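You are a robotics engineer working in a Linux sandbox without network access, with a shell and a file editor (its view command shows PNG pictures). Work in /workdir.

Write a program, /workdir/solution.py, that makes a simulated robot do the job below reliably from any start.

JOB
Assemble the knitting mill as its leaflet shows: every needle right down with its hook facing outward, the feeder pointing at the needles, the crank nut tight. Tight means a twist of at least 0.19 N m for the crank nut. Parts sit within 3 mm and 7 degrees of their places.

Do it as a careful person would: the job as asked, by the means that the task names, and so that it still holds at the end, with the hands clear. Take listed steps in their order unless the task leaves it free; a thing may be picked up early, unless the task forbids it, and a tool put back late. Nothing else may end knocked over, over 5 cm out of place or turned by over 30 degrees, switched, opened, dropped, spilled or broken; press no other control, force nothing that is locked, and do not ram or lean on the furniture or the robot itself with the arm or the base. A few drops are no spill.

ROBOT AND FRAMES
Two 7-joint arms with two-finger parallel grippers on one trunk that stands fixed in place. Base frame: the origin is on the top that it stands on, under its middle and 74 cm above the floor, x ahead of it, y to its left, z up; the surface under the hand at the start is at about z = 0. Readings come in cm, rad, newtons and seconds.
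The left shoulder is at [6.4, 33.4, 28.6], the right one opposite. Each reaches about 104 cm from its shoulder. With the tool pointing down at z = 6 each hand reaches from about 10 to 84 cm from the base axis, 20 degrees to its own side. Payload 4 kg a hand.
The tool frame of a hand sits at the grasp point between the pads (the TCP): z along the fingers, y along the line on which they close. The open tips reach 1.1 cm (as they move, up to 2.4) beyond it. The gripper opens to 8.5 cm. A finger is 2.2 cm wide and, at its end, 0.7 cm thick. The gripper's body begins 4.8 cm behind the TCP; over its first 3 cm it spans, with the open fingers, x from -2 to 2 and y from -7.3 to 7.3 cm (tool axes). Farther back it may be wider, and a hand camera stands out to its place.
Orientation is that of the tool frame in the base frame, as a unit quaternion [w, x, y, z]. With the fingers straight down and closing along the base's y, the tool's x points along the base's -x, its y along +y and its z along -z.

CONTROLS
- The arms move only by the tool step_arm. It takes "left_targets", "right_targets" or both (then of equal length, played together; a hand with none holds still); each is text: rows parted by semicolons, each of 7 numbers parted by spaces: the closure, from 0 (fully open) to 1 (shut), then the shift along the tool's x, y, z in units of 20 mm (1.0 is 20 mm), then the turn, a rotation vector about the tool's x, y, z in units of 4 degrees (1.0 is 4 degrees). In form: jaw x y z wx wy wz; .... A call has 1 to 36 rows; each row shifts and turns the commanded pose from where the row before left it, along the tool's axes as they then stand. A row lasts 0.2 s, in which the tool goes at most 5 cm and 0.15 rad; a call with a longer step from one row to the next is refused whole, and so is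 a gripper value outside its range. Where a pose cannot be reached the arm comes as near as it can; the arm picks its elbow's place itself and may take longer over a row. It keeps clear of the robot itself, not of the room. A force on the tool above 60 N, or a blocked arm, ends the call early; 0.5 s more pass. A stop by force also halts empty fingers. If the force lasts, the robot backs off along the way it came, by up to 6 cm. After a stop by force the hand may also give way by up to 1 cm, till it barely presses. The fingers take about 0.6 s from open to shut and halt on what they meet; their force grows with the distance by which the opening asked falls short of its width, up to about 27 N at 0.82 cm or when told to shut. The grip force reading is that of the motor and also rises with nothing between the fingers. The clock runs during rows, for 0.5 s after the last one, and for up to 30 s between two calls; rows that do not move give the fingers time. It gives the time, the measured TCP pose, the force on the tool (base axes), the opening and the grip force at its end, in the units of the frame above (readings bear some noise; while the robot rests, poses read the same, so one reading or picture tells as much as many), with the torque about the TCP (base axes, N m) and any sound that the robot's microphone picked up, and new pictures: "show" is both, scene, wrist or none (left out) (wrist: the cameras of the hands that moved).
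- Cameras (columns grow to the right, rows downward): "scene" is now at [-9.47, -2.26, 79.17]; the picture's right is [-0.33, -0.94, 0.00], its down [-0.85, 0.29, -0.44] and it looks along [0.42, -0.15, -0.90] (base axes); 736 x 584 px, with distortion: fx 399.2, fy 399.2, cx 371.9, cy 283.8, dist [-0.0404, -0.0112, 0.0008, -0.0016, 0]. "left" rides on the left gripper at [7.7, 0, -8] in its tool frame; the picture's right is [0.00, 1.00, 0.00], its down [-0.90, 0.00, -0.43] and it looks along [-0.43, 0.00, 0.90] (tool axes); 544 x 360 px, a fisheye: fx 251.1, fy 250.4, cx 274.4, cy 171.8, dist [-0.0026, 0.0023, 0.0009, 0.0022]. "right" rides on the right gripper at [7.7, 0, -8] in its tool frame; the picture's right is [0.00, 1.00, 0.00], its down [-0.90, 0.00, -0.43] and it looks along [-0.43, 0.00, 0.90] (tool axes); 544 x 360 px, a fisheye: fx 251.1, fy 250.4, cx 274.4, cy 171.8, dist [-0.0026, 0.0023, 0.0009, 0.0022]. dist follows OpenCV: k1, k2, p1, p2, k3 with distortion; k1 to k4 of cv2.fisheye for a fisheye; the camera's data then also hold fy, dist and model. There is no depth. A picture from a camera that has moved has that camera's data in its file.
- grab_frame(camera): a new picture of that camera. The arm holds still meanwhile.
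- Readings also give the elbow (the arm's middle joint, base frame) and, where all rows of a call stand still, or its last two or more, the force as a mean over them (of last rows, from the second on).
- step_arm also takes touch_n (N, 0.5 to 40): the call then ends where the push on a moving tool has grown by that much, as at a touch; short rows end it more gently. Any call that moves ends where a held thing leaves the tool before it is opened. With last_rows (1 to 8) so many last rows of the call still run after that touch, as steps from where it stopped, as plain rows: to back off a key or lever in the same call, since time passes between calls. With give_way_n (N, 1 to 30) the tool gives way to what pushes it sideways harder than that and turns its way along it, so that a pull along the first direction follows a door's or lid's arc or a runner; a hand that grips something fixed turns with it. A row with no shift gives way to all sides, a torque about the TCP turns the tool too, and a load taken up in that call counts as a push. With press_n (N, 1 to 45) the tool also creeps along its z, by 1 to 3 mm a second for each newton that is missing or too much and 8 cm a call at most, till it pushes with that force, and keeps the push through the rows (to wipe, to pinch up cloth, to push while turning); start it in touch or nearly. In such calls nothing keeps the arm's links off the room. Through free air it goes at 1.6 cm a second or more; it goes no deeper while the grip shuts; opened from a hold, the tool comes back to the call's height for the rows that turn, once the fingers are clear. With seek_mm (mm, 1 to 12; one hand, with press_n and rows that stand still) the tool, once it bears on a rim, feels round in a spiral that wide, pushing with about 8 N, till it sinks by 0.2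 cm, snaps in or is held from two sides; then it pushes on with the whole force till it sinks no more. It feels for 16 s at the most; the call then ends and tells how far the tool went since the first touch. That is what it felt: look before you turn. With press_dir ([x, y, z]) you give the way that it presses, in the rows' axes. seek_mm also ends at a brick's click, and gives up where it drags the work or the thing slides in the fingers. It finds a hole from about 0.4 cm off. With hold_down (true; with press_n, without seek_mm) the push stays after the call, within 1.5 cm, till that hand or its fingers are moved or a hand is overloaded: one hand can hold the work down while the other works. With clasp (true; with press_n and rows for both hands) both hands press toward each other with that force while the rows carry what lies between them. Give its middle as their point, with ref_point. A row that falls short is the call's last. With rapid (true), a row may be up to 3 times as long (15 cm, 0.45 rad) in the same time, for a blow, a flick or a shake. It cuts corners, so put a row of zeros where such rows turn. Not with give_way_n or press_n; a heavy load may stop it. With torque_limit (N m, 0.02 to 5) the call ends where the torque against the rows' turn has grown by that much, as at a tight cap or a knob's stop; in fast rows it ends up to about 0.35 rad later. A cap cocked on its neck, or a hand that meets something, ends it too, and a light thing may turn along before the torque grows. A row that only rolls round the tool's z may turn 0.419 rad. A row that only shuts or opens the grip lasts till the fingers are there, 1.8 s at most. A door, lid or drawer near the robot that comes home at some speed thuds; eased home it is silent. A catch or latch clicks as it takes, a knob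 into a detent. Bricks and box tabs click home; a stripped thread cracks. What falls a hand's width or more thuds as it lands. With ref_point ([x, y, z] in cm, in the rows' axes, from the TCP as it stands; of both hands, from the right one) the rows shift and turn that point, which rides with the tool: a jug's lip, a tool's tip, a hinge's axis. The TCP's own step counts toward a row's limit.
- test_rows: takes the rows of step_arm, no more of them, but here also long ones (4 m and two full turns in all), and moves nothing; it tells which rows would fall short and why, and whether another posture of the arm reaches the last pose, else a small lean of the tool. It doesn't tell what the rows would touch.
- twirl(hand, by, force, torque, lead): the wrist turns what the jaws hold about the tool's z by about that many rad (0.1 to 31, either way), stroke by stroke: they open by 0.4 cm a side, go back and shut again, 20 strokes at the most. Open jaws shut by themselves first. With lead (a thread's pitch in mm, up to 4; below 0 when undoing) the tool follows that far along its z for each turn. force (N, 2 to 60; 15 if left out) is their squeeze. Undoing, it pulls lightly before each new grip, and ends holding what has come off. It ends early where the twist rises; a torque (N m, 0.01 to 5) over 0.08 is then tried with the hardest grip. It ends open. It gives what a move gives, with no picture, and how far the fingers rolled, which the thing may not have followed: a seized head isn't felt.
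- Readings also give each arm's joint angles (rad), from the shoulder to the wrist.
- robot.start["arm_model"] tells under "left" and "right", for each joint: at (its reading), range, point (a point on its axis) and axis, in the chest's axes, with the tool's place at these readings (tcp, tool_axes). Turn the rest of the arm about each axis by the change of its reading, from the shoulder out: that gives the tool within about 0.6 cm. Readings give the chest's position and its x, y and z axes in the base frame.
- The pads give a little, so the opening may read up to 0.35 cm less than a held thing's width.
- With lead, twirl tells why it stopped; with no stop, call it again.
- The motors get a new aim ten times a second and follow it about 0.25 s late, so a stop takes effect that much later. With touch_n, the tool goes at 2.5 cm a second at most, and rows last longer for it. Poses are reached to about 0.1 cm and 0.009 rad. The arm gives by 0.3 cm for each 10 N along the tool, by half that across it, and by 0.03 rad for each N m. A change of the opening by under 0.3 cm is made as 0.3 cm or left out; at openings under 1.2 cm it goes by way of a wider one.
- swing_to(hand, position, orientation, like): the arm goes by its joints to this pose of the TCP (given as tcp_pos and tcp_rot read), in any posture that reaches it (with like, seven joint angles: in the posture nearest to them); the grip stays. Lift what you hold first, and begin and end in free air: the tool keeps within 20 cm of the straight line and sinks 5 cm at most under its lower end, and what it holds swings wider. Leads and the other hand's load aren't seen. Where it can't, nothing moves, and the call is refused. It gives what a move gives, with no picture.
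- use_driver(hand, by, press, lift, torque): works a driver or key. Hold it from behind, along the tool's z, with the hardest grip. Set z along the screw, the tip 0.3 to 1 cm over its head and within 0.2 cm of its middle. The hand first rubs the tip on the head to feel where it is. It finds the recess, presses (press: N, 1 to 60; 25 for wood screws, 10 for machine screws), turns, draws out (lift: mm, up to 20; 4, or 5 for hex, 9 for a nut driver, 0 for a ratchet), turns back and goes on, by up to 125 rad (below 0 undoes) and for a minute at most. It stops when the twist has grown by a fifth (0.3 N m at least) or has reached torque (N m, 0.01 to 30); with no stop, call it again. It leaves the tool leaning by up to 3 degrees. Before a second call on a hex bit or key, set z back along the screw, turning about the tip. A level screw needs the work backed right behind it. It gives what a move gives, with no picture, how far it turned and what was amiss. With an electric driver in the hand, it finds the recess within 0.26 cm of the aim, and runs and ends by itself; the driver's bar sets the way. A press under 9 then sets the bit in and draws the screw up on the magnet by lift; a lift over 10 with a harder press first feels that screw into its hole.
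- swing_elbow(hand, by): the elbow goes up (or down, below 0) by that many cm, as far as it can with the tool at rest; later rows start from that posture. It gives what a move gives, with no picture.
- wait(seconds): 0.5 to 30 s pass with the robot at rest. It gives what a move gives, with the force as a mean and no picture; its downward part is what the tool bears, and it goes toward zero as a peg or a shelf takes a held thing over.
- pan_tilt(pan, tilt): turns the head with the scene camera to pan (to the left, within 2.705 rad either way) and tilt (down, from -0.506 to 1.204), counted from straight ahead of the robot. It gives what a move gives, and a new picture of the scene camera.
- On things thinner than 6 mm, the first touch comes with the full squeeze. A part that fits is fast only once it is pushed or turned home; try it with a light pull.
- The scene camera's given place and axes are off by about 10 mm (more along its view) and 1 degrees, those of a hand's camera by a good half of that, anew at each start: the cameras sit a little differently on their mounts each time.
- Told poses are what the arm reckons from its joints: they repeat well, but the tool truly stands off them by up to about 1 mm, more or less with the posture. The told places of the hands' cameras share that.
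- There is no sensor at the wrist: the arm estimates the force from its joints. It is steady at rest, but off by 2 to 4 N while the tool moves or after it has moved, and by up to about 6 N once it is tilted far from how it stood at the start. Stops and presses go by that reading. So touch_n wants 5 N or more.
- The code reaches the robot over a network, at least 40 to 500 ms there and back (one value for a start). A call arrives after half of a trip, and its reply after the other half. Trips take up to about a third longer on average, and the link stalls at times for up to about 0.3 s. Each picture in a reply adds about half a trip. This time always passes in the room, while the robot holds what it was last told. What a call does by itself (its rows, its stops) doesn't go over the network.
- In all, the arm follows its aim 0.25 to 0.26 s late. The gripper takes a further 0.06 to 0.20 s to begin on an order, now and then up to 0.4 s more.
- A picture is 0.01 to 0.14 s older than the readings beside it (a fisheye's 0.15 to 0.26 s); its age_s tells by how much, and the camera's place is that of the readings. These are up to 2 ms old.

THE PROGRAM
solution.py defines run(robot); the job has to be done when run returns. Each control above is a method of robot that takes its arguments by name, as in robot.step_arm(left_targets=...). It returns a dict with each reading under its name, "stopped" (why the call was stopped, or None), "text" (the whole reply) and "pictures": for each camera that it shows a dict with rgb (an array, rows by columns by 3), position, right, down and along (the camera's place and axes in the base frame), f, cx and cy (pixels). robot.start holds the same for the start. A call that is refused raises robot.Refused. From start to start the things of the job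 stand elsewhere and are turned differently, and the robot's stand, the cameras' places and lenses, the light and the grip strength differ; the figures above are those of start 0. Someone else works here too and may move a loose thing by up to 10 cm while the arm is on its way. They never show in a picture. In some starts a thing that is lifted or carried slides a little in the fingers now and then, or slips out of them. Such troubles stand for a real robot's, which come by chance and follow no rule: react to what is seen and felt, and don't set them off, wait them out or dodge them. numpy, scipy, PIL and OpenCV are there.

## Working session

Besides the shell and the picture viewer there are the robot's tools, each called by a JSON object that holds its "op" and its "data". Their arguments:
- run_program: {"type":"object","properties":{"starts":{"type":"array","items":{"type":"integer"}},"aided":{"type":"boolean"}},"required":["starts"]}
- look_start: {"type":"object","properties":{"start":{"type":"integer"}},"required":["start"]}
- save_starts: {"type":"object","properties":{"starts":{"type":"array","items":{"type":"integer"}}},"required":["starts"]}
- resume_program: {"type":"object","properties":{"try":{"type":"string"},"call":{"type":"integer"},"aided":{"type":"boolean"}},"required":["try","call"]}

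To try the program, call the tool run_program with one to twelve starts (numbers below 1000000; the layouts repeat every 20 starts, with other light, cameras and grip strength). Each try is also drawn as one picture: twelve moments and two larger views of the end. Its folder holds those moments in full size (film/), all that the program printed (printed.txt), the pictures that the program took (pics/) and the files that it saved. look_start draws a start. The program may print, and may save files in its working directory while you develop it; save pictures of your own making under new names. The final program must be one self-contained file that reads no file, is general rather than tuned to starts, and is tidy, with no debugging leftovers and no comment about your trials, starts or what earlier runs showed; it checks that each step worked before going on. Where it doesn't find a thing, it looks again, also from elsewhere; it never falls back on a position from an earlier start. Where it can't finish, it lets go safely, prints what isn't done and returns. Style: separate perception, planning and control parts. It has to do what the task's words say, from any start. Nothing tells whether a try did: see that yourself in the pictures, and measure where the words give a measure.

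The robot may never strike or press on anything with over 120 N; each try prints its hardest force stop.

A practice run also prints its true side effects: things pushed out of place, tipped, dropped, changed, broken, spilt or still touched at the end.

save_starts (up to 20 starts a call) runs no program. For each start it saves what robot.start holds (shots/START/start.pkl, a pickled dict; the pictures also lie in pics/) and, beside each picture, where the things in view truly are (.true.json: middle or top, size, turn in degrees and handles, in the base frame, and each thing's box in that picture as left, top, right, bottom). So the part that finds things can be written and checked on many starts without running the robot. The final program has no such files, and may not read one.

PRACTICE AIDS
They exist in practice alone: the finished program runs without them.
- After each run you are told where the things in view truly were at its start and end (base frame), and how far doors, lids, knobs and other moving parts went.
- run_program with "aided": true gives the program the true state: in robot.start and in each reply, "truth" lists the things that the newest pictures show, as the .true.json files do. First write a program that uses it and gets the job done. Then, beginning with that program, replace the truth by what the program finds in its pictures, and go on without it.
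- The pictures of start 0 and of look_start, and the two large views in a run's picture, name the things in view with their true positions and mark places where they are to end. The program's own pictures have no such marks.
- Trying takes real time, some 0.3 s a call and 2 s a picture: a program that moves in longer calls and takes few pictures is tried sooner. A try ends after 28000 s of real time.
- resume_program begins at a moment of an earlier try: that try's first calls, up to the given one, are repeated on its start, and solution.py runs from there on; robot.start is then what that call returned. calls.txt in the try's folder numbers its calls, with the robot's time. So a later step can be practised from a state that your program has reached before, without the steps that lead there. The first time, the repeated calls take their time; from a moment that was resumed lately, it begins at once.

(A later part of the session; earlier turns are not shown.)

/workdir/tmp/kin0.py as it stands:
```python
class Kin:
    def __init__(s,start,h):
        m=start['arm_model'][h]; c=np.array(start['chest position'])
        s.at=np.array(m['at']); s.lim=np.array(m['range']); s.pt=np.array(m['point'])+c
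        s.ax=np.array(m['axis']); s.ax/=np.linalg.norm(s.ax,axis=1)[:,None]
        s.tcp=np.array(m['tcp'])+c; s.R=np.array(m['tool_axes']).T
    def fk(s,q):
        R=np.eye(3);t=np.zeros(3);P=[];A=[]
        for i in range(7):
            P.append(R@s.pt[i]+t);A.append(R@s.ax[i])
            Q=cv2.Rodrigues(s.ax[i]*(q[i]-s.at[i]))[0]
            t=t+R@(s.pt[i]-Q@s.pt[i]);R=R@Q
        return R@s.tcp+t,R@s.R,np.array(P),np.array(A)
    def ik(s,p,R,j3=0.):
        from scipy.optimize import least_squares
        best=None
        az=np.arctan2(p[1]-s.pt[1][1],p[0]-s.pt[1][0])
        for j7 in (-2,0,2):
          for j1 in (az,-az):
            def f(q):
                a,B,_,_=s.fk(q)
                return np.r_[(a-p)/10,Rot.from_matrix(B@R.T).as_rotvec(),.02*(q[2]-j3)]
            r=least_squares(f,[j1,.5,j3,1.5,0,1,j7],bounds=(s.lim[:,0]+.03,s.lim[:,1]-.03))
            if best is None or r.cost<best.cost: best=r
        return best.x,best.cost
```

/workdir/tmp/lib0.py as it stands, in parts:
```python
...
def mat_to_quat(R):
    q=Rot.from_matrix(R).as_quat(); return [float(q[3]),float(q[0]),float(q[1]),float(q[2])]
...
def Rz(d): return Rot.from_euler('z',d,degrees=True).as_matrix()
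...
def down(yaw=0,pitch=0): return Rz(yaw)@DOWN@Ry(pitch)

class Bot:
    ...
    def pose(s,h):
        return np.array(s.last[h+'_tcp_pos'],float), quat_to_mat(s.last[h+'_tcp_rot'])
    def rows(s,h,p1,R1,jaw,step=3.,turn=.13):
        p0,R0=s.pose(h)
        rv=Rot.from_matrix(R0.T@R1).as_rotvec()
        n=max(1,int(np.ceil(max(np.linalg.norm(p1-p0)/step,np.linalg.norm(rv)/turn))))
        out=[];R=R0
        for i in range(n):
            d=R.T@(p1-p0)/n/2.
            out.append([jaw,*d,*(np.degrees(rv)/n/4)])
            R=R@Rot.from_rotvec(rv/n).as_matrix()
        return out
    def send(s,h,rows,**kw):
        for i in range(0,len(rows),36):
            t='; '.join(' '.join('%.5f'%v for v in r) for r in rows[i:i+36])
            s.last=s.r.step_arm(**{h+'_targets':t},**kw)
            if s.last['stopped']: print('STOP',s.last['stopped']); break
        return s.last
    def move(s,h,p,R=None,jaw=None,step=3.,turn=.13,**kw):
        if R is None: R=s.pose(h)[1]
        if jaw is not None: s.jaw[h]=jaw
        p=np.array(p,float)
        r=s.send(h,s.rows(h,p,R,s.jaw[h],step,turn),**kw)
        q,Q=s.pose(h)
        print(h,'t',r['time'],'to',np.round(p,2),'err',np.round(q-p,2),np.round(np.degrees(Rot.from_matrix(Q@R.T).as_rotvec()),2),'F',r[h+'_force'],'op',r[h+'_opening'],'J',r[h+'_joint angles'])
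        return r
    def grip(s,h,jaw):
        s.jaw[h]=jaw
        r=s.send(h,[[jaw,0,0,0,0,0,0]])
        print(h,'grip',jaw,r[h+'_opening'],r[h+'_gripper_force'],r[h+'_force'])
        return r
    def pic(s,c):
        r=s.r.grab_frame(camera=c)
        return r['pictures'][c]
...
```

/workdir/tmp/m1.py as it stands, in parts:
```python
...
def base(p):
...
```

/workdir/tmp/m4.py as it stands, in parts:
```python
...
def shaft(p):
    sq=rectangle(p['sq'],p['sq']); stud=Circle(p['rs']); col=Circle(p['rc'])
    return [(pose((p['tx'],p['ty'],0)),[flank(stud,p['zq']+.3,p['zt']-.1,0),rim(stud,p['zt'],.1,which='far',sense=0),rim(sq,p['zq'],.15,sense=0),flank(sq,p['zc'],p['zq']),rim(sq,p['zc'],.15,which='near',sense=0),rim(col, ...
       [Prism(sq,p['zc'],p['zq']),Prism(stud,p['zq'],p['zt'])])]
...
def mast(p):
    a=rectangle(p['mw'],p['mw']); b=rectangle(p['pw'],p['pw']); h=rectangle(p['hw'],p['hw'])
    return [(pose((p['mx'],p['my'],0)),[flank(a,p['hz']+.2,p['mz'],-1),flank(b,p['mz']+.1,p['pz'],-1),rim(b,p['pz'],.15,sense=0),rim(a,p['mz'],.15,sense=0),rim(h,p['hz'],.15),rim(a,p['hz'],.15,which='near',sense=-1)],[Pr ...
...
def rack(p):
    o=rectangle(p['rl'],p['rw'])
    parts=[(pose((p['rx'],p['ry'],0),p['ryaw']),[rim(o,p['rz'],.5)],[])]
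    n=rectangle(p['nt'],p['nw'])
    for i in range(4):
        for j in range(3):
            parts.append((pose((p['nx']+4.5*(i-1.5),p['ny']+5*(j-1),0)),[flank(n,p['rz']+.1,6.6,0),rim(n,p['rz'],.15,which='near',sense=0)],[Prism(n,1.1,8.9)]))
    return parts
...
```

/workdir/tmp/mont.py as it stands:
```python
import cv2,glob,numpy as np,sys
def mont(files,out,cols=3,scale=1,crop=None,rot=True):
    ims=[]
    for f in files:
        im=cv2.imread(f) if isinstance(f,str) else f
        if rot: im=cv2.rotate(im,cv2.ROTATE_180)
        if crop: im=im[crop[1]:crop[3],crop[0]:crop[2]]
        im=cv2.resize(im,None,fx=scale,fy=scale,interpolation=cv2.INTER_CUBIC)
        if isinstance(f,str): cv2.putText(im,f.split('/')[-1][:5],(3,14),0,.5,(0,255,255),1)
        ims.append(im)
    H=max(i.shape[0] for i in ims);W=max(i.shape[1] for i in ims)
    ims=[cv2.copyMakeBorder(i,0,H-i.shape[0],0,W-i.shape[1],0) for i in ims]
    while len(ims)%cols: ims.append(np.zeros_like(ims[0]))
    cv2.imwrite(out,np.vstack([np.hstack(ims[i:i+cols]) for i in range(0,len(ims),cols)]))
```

View /workdir/tmp/a.png

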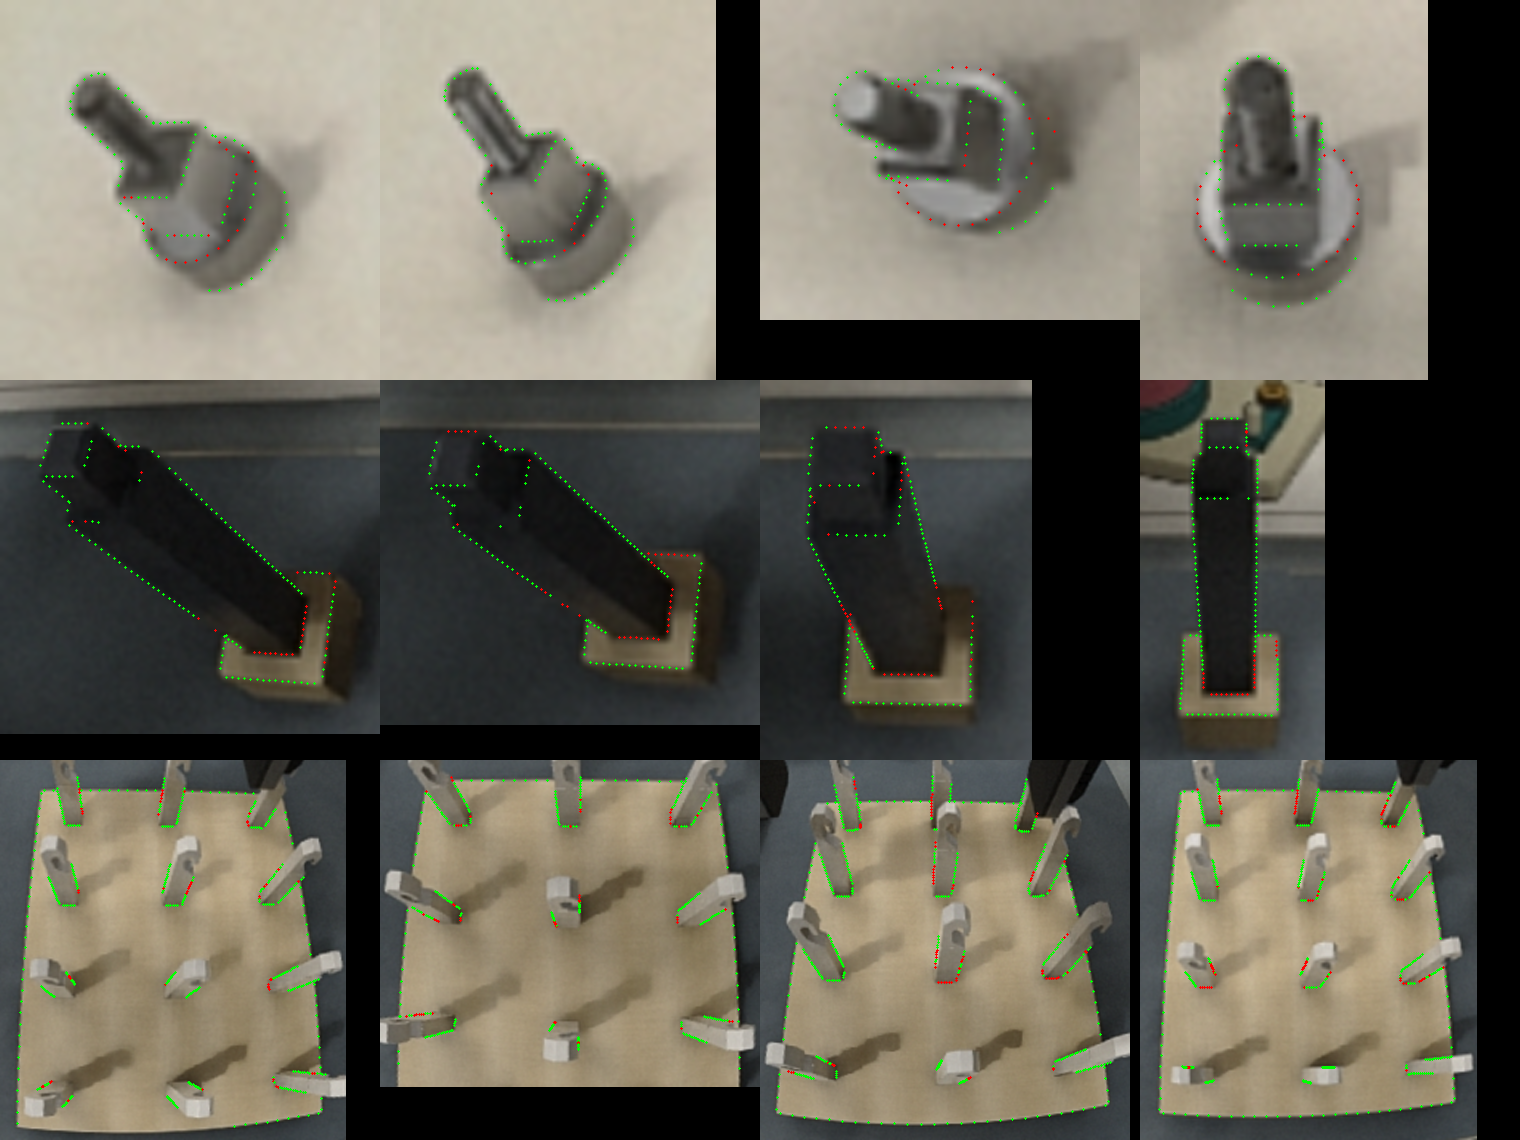

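```bash
cd /workdir
cat > tmp/exp_common.py <<'EOF'
def setup(robot):
    b=Bot(robot); b.quiet=False
    K={h:Kin(robot.start,h) for h in ('left','right')}
    def swing(h,p,R):
        q,c=K[h].ik(np.array(p,float),R)
        b.last=robot.swing_to(hand=h,position=[float(v) for v in p],orientation=mat_to_quat(R),like=[float(v) for v in q])
        print('swing',np.round(q,2),round(c,5),b.last['time'],b.last['stopped'])
    b.swing=swing
    def fine(h,p,R,n=3):
        for i in range(n):
            b.move(h,p,R)
            if np.abs(b.pose(h)[0]-p).max()<.025: break
    b.fine=fine
    return b
def jaw(w): return float(np.interp(w,[0,.85,1.73,2.53,4.23,5.91,8.5],[1,.9,.8,.7,.5,.3,0]))
EOF
sed -i "s/,'J',r\[h+'_joint angles'\])/,r[h+'_ft_torque'],r['stopped'] or '')/" tmp/lib0.py
cat tmp/lib0.py tmp/kin0.py tmp/exp_common.py > solution.py; cat >> solution.py <<'EOF'
def run(robot):
    b=setup(robot); h='left'
    b.move('right',[35,-45,30],down())
    R=down(0)
    b.swing(h,[41.5,18,22],R)
    g=np.array([41.53,25.1-6.28,0])
    b.move(h,g+[0,0,10],R,jaw(3))
    for i in range(3):
        r=b.send(h,[[b.jaw[h],0,0,0,0,0,0]]); print('zero',r['left_tcp_pos'],r['left_tcp_rot'])
    for d in (.01,.01,.01,.03,.03,.03,-.1,-.1,.3,-.3):
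        r=b.send(h,[[b.jaw[h],0,d/2,0,0,0,0]]); print('dy',d,r['left_tcp_pos'],r['left_tcp_rot'])
    for i in range(4): b.move(h,g+[0,0,10],R)
    b.pic(h)
    b.fine(h,g+[0,0,4.4],R); b.grip(h,1); b.pic(h)
    b.move(h,g+[0,0,13],R); b.pic(h)
    t=np.array([32.09,3.59-6.28,0])
    b.move(h,t+[0,0,13],R)
    b.fine(h,t+[0,0,8.5],R); b.pic(h)
    r=b.move(h,t+[0,0,7.2],R,step=.2,touch_n=6); print(r['text'])
    b.grip(h,jaw(2.4)); b.move(h,t+[0,0,16],R); b.pic(h)
    # cylinder, tilted grasp
    R=down(61-90,20)
    u=Rz(61-90)@[0,-1,0]
    g=np.array([21.15,29.16,0])+4.72*u
    b.move(h,g+[0,0,16],R,jaw(3.6)); b.pic(h)
    b.fine(h,g+[0,0,6.5],R); b.grip(h,1); b.pic(h)
    b.move(h,g+[0,0,16],R); b.pic(h)
    R=down(0,20); t=np.array([32.09,3.59-4.72,0])
    b.move(h,t+[0,0,16],R)
    b.fine(h,t+[0,0,13],R); b.pic(h)
    r=b.move(h,t+[0,0,9.6],R,step=.2,touch_n=6); print(r['text'])
    b.pic(h)
    b.grip(h,jaw(3.6)); b.move(h,t+[0,0,18],R); b.pic(h)
EOF
```

```text
(no output)
```

{"op": "run_program", "data": {"starts": [2]}}

```text
start 2: the program ran to its end; ended at 56 s after 54 calls; force stops 0; side effects: none; picture: runs/005_start2/film.png
truly, at the start (base frame, cm): cam ring middle [41.5, 25.1, 2.4], turned -90.0 degrees; needle cylinder middle [21.1, 29.2, 3.9], turned 61.0 degrees; mill needle middle [21.5, -19.9, 5.0], turned -90.0 degrees; mill needle middle [21.5, -24.9, 5.0], turned -90.0 degrees; mill needle middle [21.5, -29.9, 5.0], turned -90.0 degrees; mill needle middle [26.0, -19.9, 5.0], turned -90.0 degrees; mill needle middle [26.0, -24.9, 5.0], turned -90.0 degrees; mill needle middle [26.0, -29.9, 5.0], turned -90.0 degrees; mill needle middle [30.5, -19.9, 5.0], turned -90.0 degrees; mill needle middle [30.5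, -24.9, 5.0], turned -90.0 degrees; mill needle middle [30.5, -29.9, 5.0], turned -90.0 degrees; mill needle middle [35.0, -19.9, 5.0], turned -90.0 degrees; mill needle middle [35.0, -24.9, 5.0], turned -90.0 degrees; mill needle middle [35.0, -29.9, 5.0], turned -90.0 degrees; feeder mast middle [46.0, 6.6, 6.0], turned -90.0 degrees; yarn feeder middle [46.0, -1.4, 1.7], turned -90.0 degrees
truly, at the end (base frame, cm): cam ring middle [32.1, 3.5, 5.6], turned -90.0 degrees; needle cylinder middle [31.7, 3.4, 9.6], turned 92.0 degrees; mill needle middle [21.5, -19.9, 5.0], turned -90.0 degrees; mill needle middle [21.5, -24.9, 5.0], turned -90.0 degrees; mill needle middle [21.5, -29.9, 5.0], turned -90.0 degrees; mill needle middle [26.0, -19.9, 5.0], turned -90.0 degrees; mill needle middle [26.0, -24.9, 5.0], turned -90.0 degrees; mill needle middle [26.0, -29.9, 5.0], turned -90.0 degrees; mill needle middle [30.5, -19.9, 5.0], turned -90.0 degrees; mill needle middle [30.5, -24.9, 5.0], turned -90.0 degrees; mill needle middle [30.5, -29.9, 5.0], turned -90.0 degrees; mill needle middle [35.0, -19.9, 5.0], turned -90.0 degrees; mill needle middle [35.0, -24.9, 5.0], turned -90.0 degrees; mill needle middle [35.0, -29.9, 5.0], turned -90.0 degrees; feeder mast middle [46.0, 6.6, 6.0], turned -90.0 degrees; yarn feeder middle [46.0, -1.4, 1.7], turned -90.0 degrees
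41.2 to [18.86 25.03  6.5 ] err [ 0.11 -0.04  0.01] [ 0.1   0.2  -0.06] F [-1.4, -0.7, 1.4] op 3.61 [0.16, -0.26, 0.02] 
left t 42.0 to [18.86 25.03  6.5 ] err [-0.03  0.02  0.01] [ 0.17 -0.32  0.39] F [-1.2, -0.6, 1.1] op 3.61 [0.14, -0.26, 0.04] 
left grip 1 2.07 20.7 [-1.7, -0.7, 2.1]
left t 45.3 to [18.86 25.03 16.  ] err [-0.03 -0.05  0.08] [-0.11 -0.09 -0.16] F [-1.2, -0.1, -0.1] op 2.07 [0.11, -0.18, 0.01] 
left t 48.4 to [32.09 -1.13 16.  ] err [-0.03 -0.05 -0.24] [ 0.23  0.15 -0.04] F [-0.4, -1.1, 0.0] op 2.07 [0.12, -0.04, 0.04] 
left t 49.3 to [32.09 -1.13 13.  ] err [-0.03  0.04  0.03] [-0.04 -0.08 -0.23] F [-1.2, -0.4, -1.7] op 2.07 [0.04, -0.14, 0.07] 
left t 50.2 to [32.09 -1.13 13.  ] err [0.12 0.07 0.  ] [-0.04 -0.19 -0.23] F [-0.1, 0.0, -1.0] op 2.07 [-0.01, 0.0, 0.13] 
left t 51.1 to [32.09 -1.13 13.  ] err [ 0.02 -0.05  0.02] [0.19 0.17 0.43] F [0.6, 0.3, -1.7] op 2.07 [0.02, 0.02, 0.13] 
STOP stopped in row 7 (left hand): the force on the tool changed by as much as was asked; the commanded pose now lies on the row's line, as far along as the tool got
left t 53.3 to [32.09 -1.13  9.6 ] err [-0.07 -0.08  2.65] [0.19 0.28 0.43] F [1.7, -0.5, 1.0] op 2.07 [0.1, 0.09, 0.09] stopped in row 7 (left hand): the force on the tool changed by as much as was asked; the commanded pose now lies on the row's line, as far along as the tool got
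time: 53.3
left_tcp_pos: [32.02, -1.21, 12.25]
left_tcp_rot: [-0.176, -0.004, 0.984, 0.001]
left_force: [1.7, -0.5, 1.0]
left_ft_torque: [0.1, 0.09, 0.09]
left_opening: 2.07
left_gripper_force: 20.7
left_joint angles: [0.469, 0.728, -0.456, 1.587, 0.035, 1.121, 2.258]
left_elbow: [31.0, 21.01, 60.2]
right_tcp_pos: [34.98, -45.0, 29.97]
right_tcp_rot: [0.0, -0.001, 1.0, 0.0]
right_force: [-0.6, 0.0, 0.7]
right_ft_torque: [0.11, -0.13, -0.01]
right_opening: 8.51
right_gripper_force: 0.1
right_joint angles: [0.733, 0.019, 1.173, 1.878, -0.019, 1.255, -2.697]
right_elbow: [7.7, -32.71, 70.6]
left joints allow a turn about the tool's z of: [1.745, -6.283]
chest position: [-0.01, 0.01, 28.58]
chest axes: [[1.0, 0.0, 0.0], [0.0, 1.0, 0.0], [0.0, 0.0, 1.0]]
head pan, tilt: [0.033, 1.086]
stopped in row 7 (left hand): the force on the tool changed by as much as was asked; the commanded pose now lies on the row's line, as far along as the tool got
left grip 0.5741176470588235 3.63 0.1 [1.1, 0.5, 1.1]
left t 56.0 to [32.09 -1.13 18.  ] err [0.09 0.01 0.09] [-0.13  0.04 -0.09] F [0.4, -1.4, 1.6] op 3.63 [0.42, -0.08, 0.01]
```

```bash
cd /workdir; grep -v '^right_\|^chest\|^head\|elbow' runs/005_start2/printed.txt | cut -c1-200 | head -48; python3 -c "
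import sys; sys.path.insert(0,'tmp')
from mont import *
fl=sorted(glob.glob('runs/005_start2/pics/*left.png'))[1:]
mont(fl[1:],'tmp/a.png',4,.7,None)
"
```

```text
right t 1.7 to [ 35. -45.  30.] err [-0.07 -0.08 -0.06] [ 0.11 -0.23  0.  ] F [-0.4, -0.3, 0.8] op 8.51 [0.1, -0.05, 0.03] 
swing [ 0.4   0.28 -0.    1.83 -0.    1.03  2.75] 0.0 4.4 None
left t 6.0 to [41.53 18.82 10.  ] err [-0.04 -0.04 -0.07] [ 0.11  0.11 -0.11] F [-1.8, 0.9, 1.6] op 3.04 [-0.13, -0.18, 0.07] 
zero [41.47, 18.8, 10.0] [0.0, 0.001, 1.0, 0.001]
zero [41.47, 18.8, 10.0] [0.0, 0.001, 1.0, 0.001]
zero [41.47, 18.79, 9.99] [0.0, 0.001, 1.0, 0.001]
dy 0.01 [41.47, 18.79, 10.0] [0.0, 0.001, 1.0, 0.001]
dy 0.01 [41.47, 18.79, 10.0] [0.0, 0.001, 1.0, 0.001]
dy 0.01 [41.47, 18.79, 10.0] [0.0, 0.001, 1.0, 0.001]
dy 0.03 [41.49, 18.88, 9.98] [0.0, 0.001, 1.0, 0.001]
dy 0.03 [41.49, 18.87, 9.99] [0.0, 0.001, 1.0, 0.001]
dy 0.03 [41.49, 18.87, 9.98] [0.0, 0.001, 1.0, 0.001]
dy -0.1 [41.49, 18.78, 10.0] [0.0, 0.002, 1.0, 0.001]
dy -0.1 [41.49, 18.68, 9.98] [0.0, 0.002, 1.0, 0.001]
dy 0.3 [41.46, 19.02, 9.97] [0.0, 0.001, 1.0, 0.001]
dy -0.3 [41.48, 18.67, 9.98] [0.0, 0.002, 1.0, 0.001]
left t 18.3 to [41.53 18.82 10.  ] err [ 0.05  0.06 -0.03] [0.11 0.   0.34] F [-1.0, 1.0, 1.3] op 3.04 [-0.06, -0.05, 0.1] 
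left t 19.1 to [41.53 18.82 10.  ] err [-0.04 -0.02  0.07] [-0.46  0.   -0.11] F [-0.3, -0.4, 1.2] op 3.04 [0.13, 0.1, 0.05] 
left t 20.0 to [41.53 18.82 10.  ] err [-0.04 -0.02 -0.05] [ 0.11  0.   -0.23] F [-1.5, 0.4, 1.7] op 3.04 [0.0, -0.11, 0.1] 
left t 20.9 to [41.53 18.82 10.  ] err [ 0.04 -0.03  0.04] [0.11 0.   0.34] F [-2.8, 0.7, 0.9] op 3.04 [-0.06, -0.3, 0.11] 
left t 22.4 to [41.53 18.82  4.4 ] err [-0.08  0.12 -0.03] [ 0.23  0.34 -0.11] F [-0.8, -1.0, 2.4] op 3.04 [0.18, -0.08, 0.11] 
left t 23.3 to [41.53 18.82  4.4 ] err [ 0.08 -0.06  0.01] [-0.34  0.23 -0.11] F [-1.4, -0.6, 2.3] op 3.04 [0.08, -0.14, 0.12] 
left t 24.2 to [41.53 18.82  4.4 ] err [-0.02 -0.03 -0.02] [ 0.23 -0.34  0.34] F [-0.4, 0.9, -0.3] op 3.04 [-0.14, 0.0, 0.1] 
left grip 1 1.03 20.8 [-0.9, 1.1, 0.6]
left t 26.8 to [41.53 18.82 13.  ] err [-0.01 -0.01  0.06] [-0.11 -0.11 -0.11] F [-1.4, -1.4, 0.0] op 1.03 [0.22, -0.15, 0.01] 
left t 29.5 to [32.09 -2.69 13.  ] err [-0.03  0.01 -0.07] [-0.11 -0.11 -0.11] F [0.6, 0.7, 0.8] op 1.03 [-0.14, 0.12, 0.04] 
left t 30.5 to [32.09 -2.69  8.5 ] err [-0.02  0.02 -0.02] [-0.11 -0.23 -0.11] F [0.1, -0.1, 2.3] op 1.03 [-0.02, -0.04, 0.17] 
STOP stopped in row 7 (left hand): the force on the tool changed by as much as was asked; the commanded pose now lies on the row's line, as far along as the tool got
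left t 33.0 to [32.09 -2.69  7.2 ] err [ 0.05 -0.02  0.44] [ 0.34  0.23 -0.11] F [-2.7, 0.0, 3.1] op 1.03 [0.06, -0.52, 0.16] stopped in row 7 (left hand): the force on the tool changed by as much as 
time: 33.0
left_tcp_pos: [32.14, -2.71, 7.64]
left_tcp_rot: [-0.002, 0.001, 1.0, 0.003]
left_force: [-2.7, 0.0, 3.1]
left_ft_torque: [0.06, -0.52, 0.16]
left_opening: 1.03
left_gripper_force: 20.8
left_joint angles: [0.862, 0.627, -0.108, 1.827, 0.099, 0.7, 2.117]
left joints allow a turn about the tool's z of: [1.92, -6.283]
stopped in row 7 (left hand): the force on the tool changed by as much as was asked; the commanded pose now lies on the row's line, as far along as the tool got
left grip 0.7162499999999999 2.39 0.0 [-2.4, -0.2, 2.2]
left t 35.4 to [32.09 -2.69 16.  ] err [-0.07  0.06  0.  ] [-0.11  0.34  0.34] F [-0.3, -0.1, 1.5] op 2.39 [0.01, -0.05, 0.06] 
left t 38.5 to [18.86 25.03 16.  ] err [ 0.03  0.01 -0.09] [-0.31 -0.41 -0.13] F [0.2, -0.7, 1.0] op 3.61 [0.33, 0.01, 0.19] 
left t 40.3 to [18.86 25.03  6.5 ] err [-0.09  0.05 -0.03] [ 0.13  0.31 -0.05] F [0.6, -1.7, 1.6] op 3.61 [0.32, -0.01, 0.11] 
left t 41.2 to [18.86 25.03  6.5 ] err [ 0.11 -0.04  0.01] [ 0.1   0.2  -0.06] F [-1.4, -0.7, 1.4] op 3.61 [0.16, -0.26, 0.02] 
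left t 42.0 to [18.86 25.03  6.5 ] err [-0.03  0.02  0.01] [ 0.17 -0.32  0.39] F [-1.2, -0.6, 1.1] op 3.61 [0.14, -0.26, 0.04] 
left grip 1 2.07 20.7 [-1.7, -0.7, 2.1]
left t 45.3 to [18.86 25.03 16.  ] err [-0.03 -0.05  0.08] [-0.11 -0.09 -0.16] F [-1.2, -0.1, -0.1] op 2.07 [0.11, -0.18, 0.01] 
left t 48.4 to [32.09 -1.13 16.  ] err [-0.03 -0.05 -0.24] [ 0.23  0.15 -0.04] F [-0.4, -1.1, 0.0] op 2.07 [0.12, -0.04, 0.04] 
```

View /workdir/tmp/a.png

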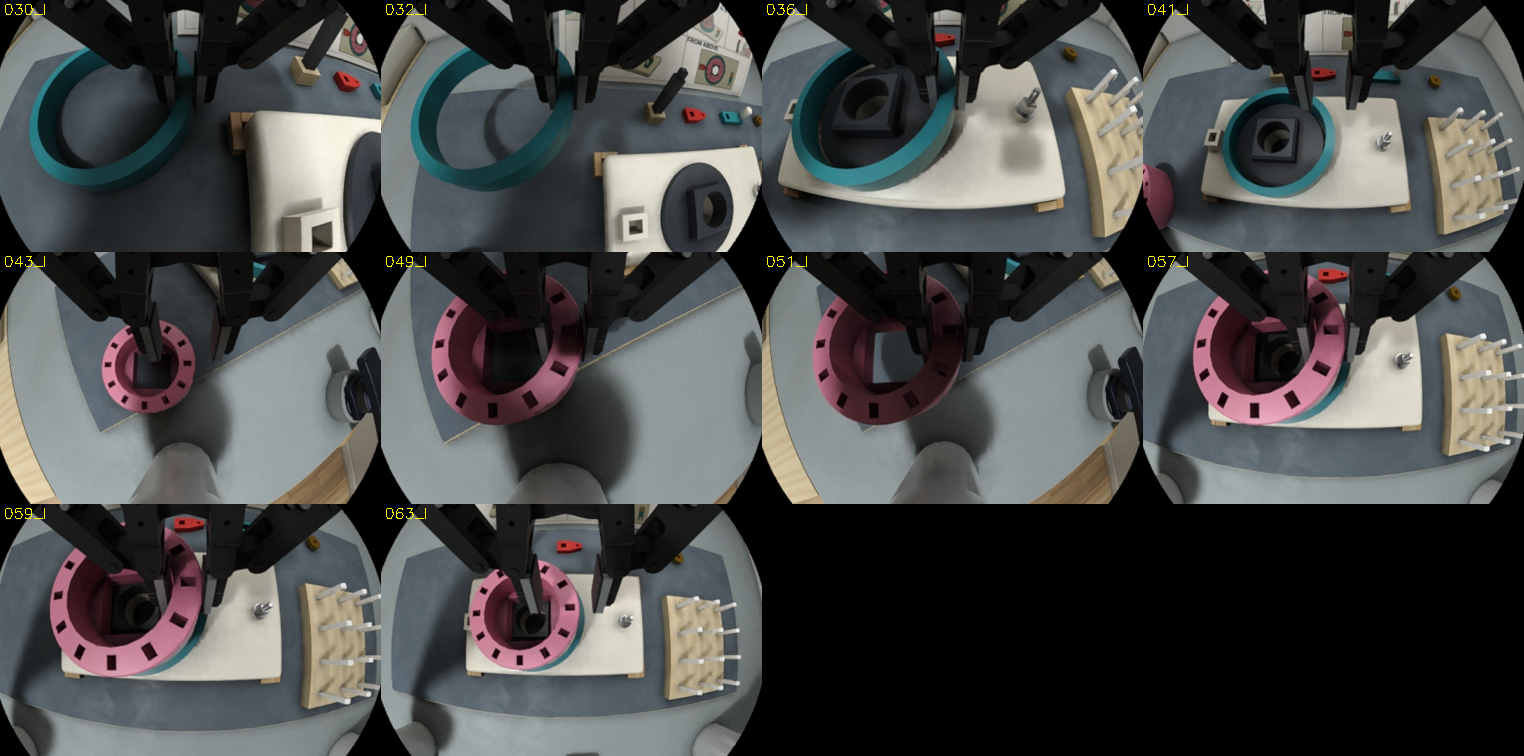

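```bash
cd /workdir
python3 - <<'EOF'
s=open('/workdir/tmp/lib0.py').read()
s=s.replace("s.n=0\n","s.n=0; s.cmd={h:s.pose(h) for h in s.jaw}\n")
s=s.replace("p0,R0=s.pose(h)\n","p0,R0=s.cmd[h]; s.cmd[h]=(p1,R1)\n")
s=s.replace("if s.last['stopped']: print('STOP',s.last['stopped']); break","if s.last['stopped'] or 'press_n' in kw: print('STOP',s.last['stopped']); s.cmd[h]=s.pose(h); break")
s=s.replace("if R is None: R=s.pose(h)[1]","if R is None: R=s.cmd[h][1]")
s=s.replace(",r[h+'_ft_torque'],r['stopped'] or '')",",r[h+'_ft_torque'])")
open('/workdir/tmp/lib0.py','w').write(s)
s=open('/workdir/tmp/exp_common.py').read()
s=s.replace("        print('swing'","        b.cmd[h]=(np.array(p,float),R)\n        print('swing'")
open('/workdir/tmp/exp_common.py','w').write(s)
EOF
cat tmp/lib0.py tmp/kin0.py tmp/exp_common.py > solution.py; cat >> solution.py <<'EOF'
def brief(r): print('   |',' | '.join(l for l in r['text'].split('\n') if not l.startswith(('left_','right_','chest','head','time','left joints','right joints'))))
def run(robot):
    b=setup(robot); h='left'
    b.move('right',[35,-45,30],down())
    R=down(0)
    b.swing(h,[41.5,18,22],R)
    g=np.array([41.53,25.1-6.28,0])
    b.move(h,g+[0,0,10],R,jaw(3))
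    b.move(h,g+[0,0,4.4],R); b.grip(h,1)
    b.move(h,g+[0,0,13],R)
    t=np.array([32.09,3.59-6.28,0])
    b.move(h,t+[0,0,13],R)
    b.move(h,t+[0,0,8.5],R)
    r=b.move(h,t+[0,0,7.2],R,step=.2,touch_n=6)
    b.grip(h,jaw(2.4)); b.move(h,t+[0,0,16],R)
    R=down(61-90,20)
    u=Rz(61-90)@[0,-1,0]
    g=np.array([21.15,29.16,0])+4.72*u+Rz(61-90)@[.4,0,0]
    b.move(h,g+[0,0,16],R,jaw(3.6))
    b.move(h,g+[0,0,6.5],R); b.grip(h,1)
    b.move(h,g+[0,0,16],R)
    R=down(0,20); t=np.array([32.09+.4,3.59-4.72,0])
    b.move(h,t+[0,0,16],R)
    b.move(h,t+[0,0,13],R); b.pic(h)
    r=b.move(h,t+[0,0,9.6],R,step=.2,touch_n=6)
    r=b.send(h,[[1,0,0,0,0,0,0]]*3,press_n=12,seek_mm=3,press_dir=[float(v) for v in R.T@[0,0,-1]]); brief(r); print(r['left_tcp_pos'],r['time'])
    b.grip(h,jaw(3.6)); b.move(h,t+[0,0,18],R); b.pic(h)
    b.move(h,[35,30,25],down(0))
    h='right'; R=down(-90)
    b.swing(h,[32,-10,22],R)
    rng=np.random.default_rng(0); p=np.array([32,-10,18.])
    b.move(h,p,R)
    for k in range(6): p=p+[0,0,-.4]; b.move(h,p,R)
    for s in (.03,.1,.5):
        print('size',s)
        for k in range(6): p=p+np.r_[rng.normal(0,s,2),0]; b.move(h,p,R)
    print('with descent')
    for k in range(6): p=p+np.r_[rng.normal(0,.1,2),-.4]; b.move(h,p,R)
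    print('touch')
    for k in range(6): p=p+np.r_[0,0,-.3]; b.move(h,p,R,touch_n=6)
EOF
```

```text
(no output)
```

{"op": "run_program", "data": {"starts": [2]}}

```text
start 2: the program ran to its end; ended at 101 s after 62 calls; force stops 0; side effects: none; picture: runs/006_start2/film.png
truly, at the start (base frame, cm): cam ring middle [41.5, 25.1, 2.4], turned -90.0 degrees; needle cylinder middle [21.1, 29.2, 3.9], turned 61.0 degrees; mill needle middle [21.5, -19.9, 5.0], turned -90.0 degrees; mill needle middle [21.5, -24.9, 5.0], turned -90.0 degrees; mill needle middle [21.5, -29.9, 5.0], turned -90.0 degrees; mill needle middle [26.0, -19.9, 5.0], turned -90.0 degrees; mill needle middle [26.0, -24.9, 5.0], turned -90.0 degrees; mill needle middle [26.0, -29.9, 5.0], turned -90.0 degrees; mill needle middle [30.5, -19.9, 5.0], turned -90.0 degrees; mill needle middle [30.5, -24.9, 5.0], turned -90.0 degrees; mill needle middle [30.5, -29.9, 5.0], turned -90.0 degrees; mill needle middle [35.0, -19.9, 5.0], turned -90.0 degrees; mill needle middle [35.0, -24.9, 5.0], turned -90.0 degrees; mill needle middle [35.0, -29.9, 5.0], turned -90.0 degrees; feeder mast middle [46.0, 6.6, 6.0], turned -90.0 degrees; yarn feeder middle [46.0, -1.4, 1.7], turned -90.0 degrees
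truly, at the end (base frame, cm): cam ring middle [42.6, 32.6, 2.4], turned -90.0 degrees; needle cylinder middle [32.0, 3.6, 7.7], turned 91.0 degrees; mill needle middle [21.5, -19.9, 5.0], turned -90.0 degrees; mill needle middle [21.5, -24.9, 5.0], turned -90.0 degrees; mill needle middle [21.5, -29.9, 5.0], turned -90.0 degrees; mill needle middle [26.0, -19.9, 5.0], turned -90.0 degrees; mill needle middle [26.0, -24.9, 5.0], turned -90.0 degrees; mill needle middle [26.0, -29.9, 5.0], turned -90.0 degrees; mill needle middle [30.5, -19.9, 5.0], turned -90.0 degrees; mill needle middle [30.5, -24.9, 5.0], turned -90.0 degrees; mill needle middle [30.5, -29.9, 5.0], turned -90.0 degrees; mill needle middle [35.0, -19.9, 5.0], turned -90.0 degrees; mill needle middle [35.0, -24.9, 5.0], turned -90.0 degrees; mill needle middle [35.0, -29.9, 5.0], turned -90.0 degrees; feeder mast middle [46.0, 6.6, 6.0], turned -90.0 degrees; yarn feeder middle [46.0, -1.4, 1.7], turned -90.0 degrees
0.   -0.  ] F [-0.9, 0.1, 0.8] op 8.51 [0.19, -0.11, 0.16]
right t 85.1 to [31.56 -9.85 15.6 ] err [-0.02  0.05 -0.03] [-0.16 -0.   -0.  ] F [-0.3, -0.3, 0.9] op 8.51 [0.2, -0.07, 0.13]
size 0.5
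right t 85.9 to [32.01 -9.8  15.6 ] err [ 0.02  0.01 -0.01] [-0.08  0.08 -0.08] F [-1.3, 0.2, 0.7] op 8.51 [0.09, -0.27, 0.13]
right t 86.8 to [ 31.64 -10.26  15.6 ] err [-0.02  0.05 -0.04] [-0.16 -0.   -0.  ] F [0.2, 0.4, 0.5] op 8.51 [0.01, -0.17, -0.02]
right t 87.7 to [ 31.41 -10.15  15.6 ] err [ 0.01  0.05 -0.02] [-0.16 -0.   -0.  ] F [-0.1, -0.2, 0.8] op 8.51 [0.13, -0.22, -0.08]
right t 88.5 to [ 30.9  -10.26  15.6 ] err [-0.04  0.05 -0.06] [-0.16 -0.   -0.  ] F [0.1, 0.1, 0.6] op 8.51 [0.17, -0.1, 0.17]
right t 89.4 to [30.82 -9.99 15.6 ] err [-0.02  0.02 -0.05] [-0.24  0.08 -0.  ] F [-0.5, -0.9, 0.5] op 8.51 [0.28, -0.19, 0.17]
right t 90.3 to [30.93 -9.81 15.6 ] err [ 0.02 -0.01 -0.02] [-0.16 -0.   -0.  ] F [-0.4, -1.1, 0.5] op 8.51 [0.33, -0.16, 0.16]
with descent
right t 91.1 to [30.87 -9.82 15.2 ] err [0.   0.02 0.01] [-0.24  0.08 -0.  ] F [-0.7, 0.1, 1.5] op 8.51 [0.17, -0.15, 0.04]
right t 92.0 to [30.94 -9.67 14.8 ] err [ 0.05 -0.01 -0.01] [-0.24  0.08 -0.  ] F [-0.7, 0.0, 1.1] op 8.51 [0.12, -0.17, 0.21]
right t 92.8 to [30.82 -9.52 14.4 ] err [ 0.04 -0.01 -0.02] [-0.24  0.08 -0.  ] F [-1.0, 0.0, 0.9] op 8.51 [0.17, -0.17, 0.16]
right t 93.7 to [30.95 -9.44 14.  ] err [0.02 0.02 0.01] [-0.16 -0.   -0.  ] F [-0.6, 0.2, 0.3] op 8.51 [0.1, -0.18, 0.2]
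right t 94.7 to [30.98 -9.47 13.6 ] err [ 0.   -0.02 -0.03] [-0.24  0.08 -0.  ] F [-0.2, 0.6, 0.5] op 8.51 [0.09, -0.07, 0.34]
right t 95.6 to [31.12 -9.28 13.2 ] err [-0.01  0.04  0.03] [-0.24  0.08 -0.  ] F [-0.2, 0.1, -0.1] op 8.51 [0.11, -0.06, 0.23]
touch
right t 96.4 to [31.12 -9.28 12.9 ] err [ 0.02  0.09 -0.05] [-0.24  0.08 -0.  ] F [-0.7, 0.0, 0.9] op 8.51 [0.11, -0.22, 0.16]
right t 97.3 to [31.12 -9.28 12.6 ] err [0.02 0.06 0.03] [-0.24  0.08 -0.  ] F [-0.1, -0.2, 1.3] op 8.51 [0.18, -0.08, 0.21]
right t 98.2 to [31.12 -9.28 12.3 ] err [-0.02  0.04  0.02] [-0.24  0.08 -0.  ] F [0.1, 0.6, 1.2] op 8.51 [0.15, -0.1, 0.18]
right t 99.0 to [31.12 -9.28 12.  ] err [-0.    0.05 -0.01] [-0.24  0.08 -0.  ] F [-0.7, 0.5, 1.4] op 8.51 [0.09, -0.2, 0.19]
right t 99.9 to [31.12 -9.28 11.7 ] err [-0.    0.04 -0.01] [-0.16 -0.   -0.  ] F [-0.7, 0.0, 1.7] op 8.51 [0.15, -0.24, 0.09]
right t 100.8 to [31.12 -9.28 11.4 ] err [-0.    0.04 -0.05] [-0.24  0.08 -0.  ] F [-1.4, 0.3, 1.7] op 8.51 [0.17, -0.47, 0.15]
```

```bash
cd /workdir; sed 's/ op .*//' runs/006_start2/printed.txt | cut -c1-330 | sed -n '15,46p'
```

```text
left t 25.6 to [19.21 24.84 16.  ] err [-0.02 -0.1   0.01] [-0.02  0.1   0.09] F [-2.4, 1.3, -0.6]
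left t 28.3 to [32.49 -1.13 16.  ] err [ 0.03 -0.07 -0.06] [0.15 0.04 0.21] F [-1.6, 0.7, -0.7]
left t 29.4 to [32.49 -1.13 13.  ] err [ 0.02 -0.06 -0.01] [-0.09 -0.08  0.13] F [0.8, -0.2, 0.6]
STOP stopped in row 16 (left hand): the force on the tool changed by as much as was asked; the commanded pose now lies on the row's line, as far along as the tool got
left t 33.4 to [32.49 -1.13  9.6 ] err [0.01 0.07 0.64] [ 0.13 -0.08  0.09] F [-1.4, -0.2, 1.7]
STOP None
   | the left tool went since the first touch: [0.07, 0.11, -0.04]
[32.53, -0.95, 10.2] 50.7
left grip 0.5741176470588235 3.63 0.0 [-0.8, -0.8, 2.2]
left t 53.7 to [32.49 -1.13 18.  ] err [ 0.41  0.19 -0.26] [ 0.34 -0.19 -0.06] F [-1.6, -0.6, 0.4]
left t 57.1 to [35. 30. 25.] err [ 0.52  0.2  -0.28] [-0.11 -0.11 -0.11] F [-1.1, -1.1, 0.7]
swing [ 0.72  0.2  -0.    1.94  0.    1.    0.85] 0.0 68.3 None
right t 69.4 to [ 32. -10.  18.] err [0.01 0.02 0.02] [-0.24  0.08 -0.  ] F [-0.5, -0.3, 1.0]
right t 70.3 to [ 32.  -10.   17.6] err [ 0.    0.02 -0.03] [-0.24  0.08 -0.  ] F [-0.4, 0.1, 0.5]
right t 71.1 to [ 32.  -10.   17.2] err [ 0.01  0.02 -0.02] [-0.24  0.08 -0.  ] F [-0.5, -0.1, 1.0]
right t 72.0 to [ 32.  -10.   16.8] err [-0.02 -0.02 -0.03] [-0.24  0.08 -0.  ] F [-0.6, -0.1, 0.8]
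right t 72.9 to [ 32.  -10.   16.4] err [ 0.01  0.03 -0.04] [-0.16 -0.   -0.  ] F [-0.8, -0.6, 1.2]
right t 73.8 to [ 32. -10.  16.] err [ 0.01  0.04 -0.01] [-0.24  0.08 -0.  ] F [-1.5, 0.1, 1.5]
right t 74.7 to [ 32.  -10.   15.6] err [-0.01  0.01 -0.04] [-0.24  0.08 -0.  ] F [-1.3, 0.6, 1.1]
size 0.03
right t 75.5 to [ 32.  -10.   15.6] err [-0.01  0.01 -0.03] [-0.08  0.08 -0.  ] F [-1.2, 0.7, 1.4]
right t 76.4 to [ 32.02 -10.    15.6 ] err [-0.03  0.01 -0.03] [-0.16 -0.   -0.  ] F [-1.3, 0.7, 1.4]
right t 77.3 to [32.01 -9.99 15.6 ] err [-0.02 -0.   -0.03] [-0.08  0.08 -0.  ] F [-1.3, 0.8, 1.4]
right t 78.1 to [32.05 -9.96 15.6 ] err [-0.06 -0.03 -0.03] [-0.08  0.08 -0.  ] F [-1.2, 0.8, 1.4]
right t 79.0 to [ 32.02 -10.    15.6 ] err [-0.03  0.01 -0.03] [-0.08  0.08 -0.  ] F [-1.3, 0.8, 1.4]
right t 79.9 to [ 32.01 -10.    15.6 ] err [-0.01  0.01 -0.03] [-0.16 -0.   -0.  ] F [-1.4, 0.7, 1.4]
size 0.1
right t 80.8 to [ 31.77 -10.02  15.6 ] err [-0.02  0.03 -0.03] [-0.16 -0.   -0.  ] F [-0.6, 0.9, 1.0]
right t 81.6 to [ 31.65 -10.09  15.6 ] err [ 0.04 -0.01 -0.03] [-0.16 -0.   -0.  ] F [-0.7, 0.5, 0.7]
right t 82.5 to [ 31.59 -10.13  15.6 ] err [-0.02  0.02 -0.01] [-0.16 -0.   -0.  ] F [-0.7, 0.7, 0.8]
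right t 83.3 to [ 31.64 -10.02  15.6 ] err [ 0.04  0.01 -0.02] [-0.24  0.08 -0.  ] F [-0.8, 0.1, 0.9]
right t 84.2 to [31.62 -9.88 15.6 ] err [ 0.04  0.01 -0.02] [-0.16 -0.   -0.  ] F [-0.9, 0.1, 0.8]
```

```bash
cd /workdir; cut -c1-150 runs/006_start2/printed.txt | sed -n '3,6p'; sed -n '20,28p' runs/006_start2/calls.txt; ls runs/006_start2/film; python3 -c "
import sys; sys.path.insert(0,'tmp')
from mont import *
fl=sorted(glob.glob('runs/006_start2/film/*'))
mont(fl[:3],'tmp/a.png',3,.7,None,False)
"
```

```text
left t 6.0 to [41.53 18.82 10.  ] err [ 0.03 -0.04 -0.07] [ 0.11  0.11 -0.11] F [-1.8, 0.9, 1.6] op 3.04 [-0.14, -0.18, 0.07]
left t 7.3 to [41.53 18.82  4.4 ] err [-0.03  0.01 -0.03] [ 0.11  0.11 -0.11] F [-1.3, -0.1, 1.1] op 3.04 [0.17, -0.18, 0.16]
left grip 1 0.0 17.0 [-1.3, -0.1, 1.2]
left t 10.0 to [41.53 18.82 13.  ] err [ 0.05 -0.01  0.06] [ 0.11  0.   -0.11] F [0.3, -2.1, 0.3] op 0.0 [0.38, 0.01, -0.08]
20 50.7 s step_arm
21 52.4 s step_arm
22 53.7 s step_arm
23 54.0 s grab_frame
24 57.1 s step_arm
25 68.3 s swing_to
26 69.4 s step_arm
27 70.3 s step_arm
28 71.1 s step_arm
00_0s.png
01_6s.png
02_18s.png
03_24s.png
04_29s.png
05_57s.png
06_68s.png
07_79s.png
08_84s.png
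09_89s.png
10_100s.png
11_101s.png
```

View /workdir/tmp/a.png

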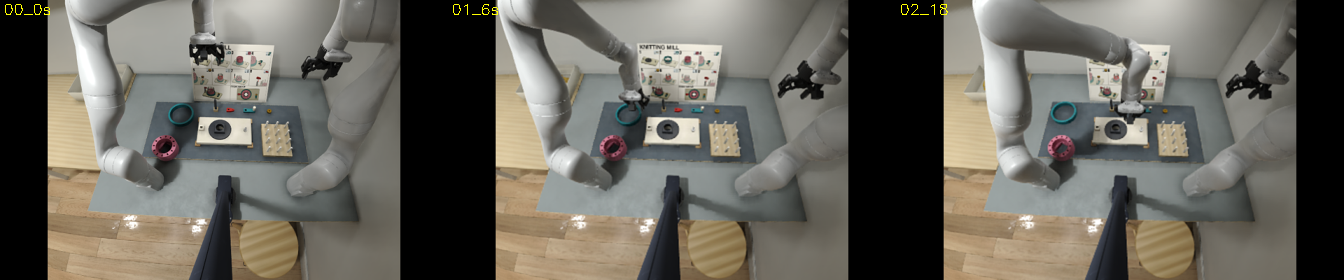

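```bash
cd /workdir
cat >> tmp/exp_common.py <<'EOF'
def brief(r): print('   |',' | '.join(l for l in r['text'].split('\n') if not l.startswith(('left_','right_','chest','head','time','left joints','right joints'))))
def resync(b,h):
    b.move(h,b.cmd[h][0]+[0,0,.5]); b.cmd[h]=(b.pose(h)[0],b.cmd[h][1])
EOF
sed -i "s/print('STOP',s.last\['stopped'\])/print('STOP',str(s.last['stopped'])[:60])/" tmp/lib0.py
cat tmp/lib0.py tmp/kin0.py tmp/exp_common.py > solution.py; cat >> solution.py <<'EOF'
def run(robot):
    b=Bot(robot); h='right'; R=down(-90); A=np.array
    b.move(h,[45.99,-10.1,12],R,jaw(3.6))
    b.move(h,[45.99,-10.1,3.7],R); b.pic(h); b.grip(h,1)
    b.move(h,[45.99,-10.1,12],R); b.pic(h)
    R=down(180); t=A([32.03-.31,-9.11,0])
    b.move(h,t+[0,0,12],R); b.move(h,t+[0,0,10.8],R); b.pic(h)
    b.move(h,t+[0,0,7.3],R,step=.2,touch_n=6); b.pic(h)
    b.grip(h,jaw(3.6)); b.move(h,t+[0,0,14],R); b.pic(h)
    R=down(-90)
    b.move(h,[45.79,-22.76,14],R,jaw(4)); b.move(h,[45.79,-22.76,3.8],R); b.grip(h,1)
    b.move(h,[45.79,-22.76,14],R); b.pic(h)
    t=A([32.03,-9.11,0]); R=down(-90)
    b.move(h,t+[0,0,14],R); b.move(h,t+[0,0,11],R); b.pic(h)
    b.move(h,t+[0,0,9.5],R,step=.1,touch_n=5); b.pic(h)
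    for k in range(5):
        r=robot.twirl(hand=h,by=25,lead=1.0,torque=.3); b.last=r; brief(r); print(r['time'],r['right_tcp_pos'],r['right_tcp_rot'],r['right_opening'],r['right_force'],r['right_ft_torque'],r['stopped'])
        b.pic(h)
        if r['stopped']: break
EOF
```

```text
(no output)
```

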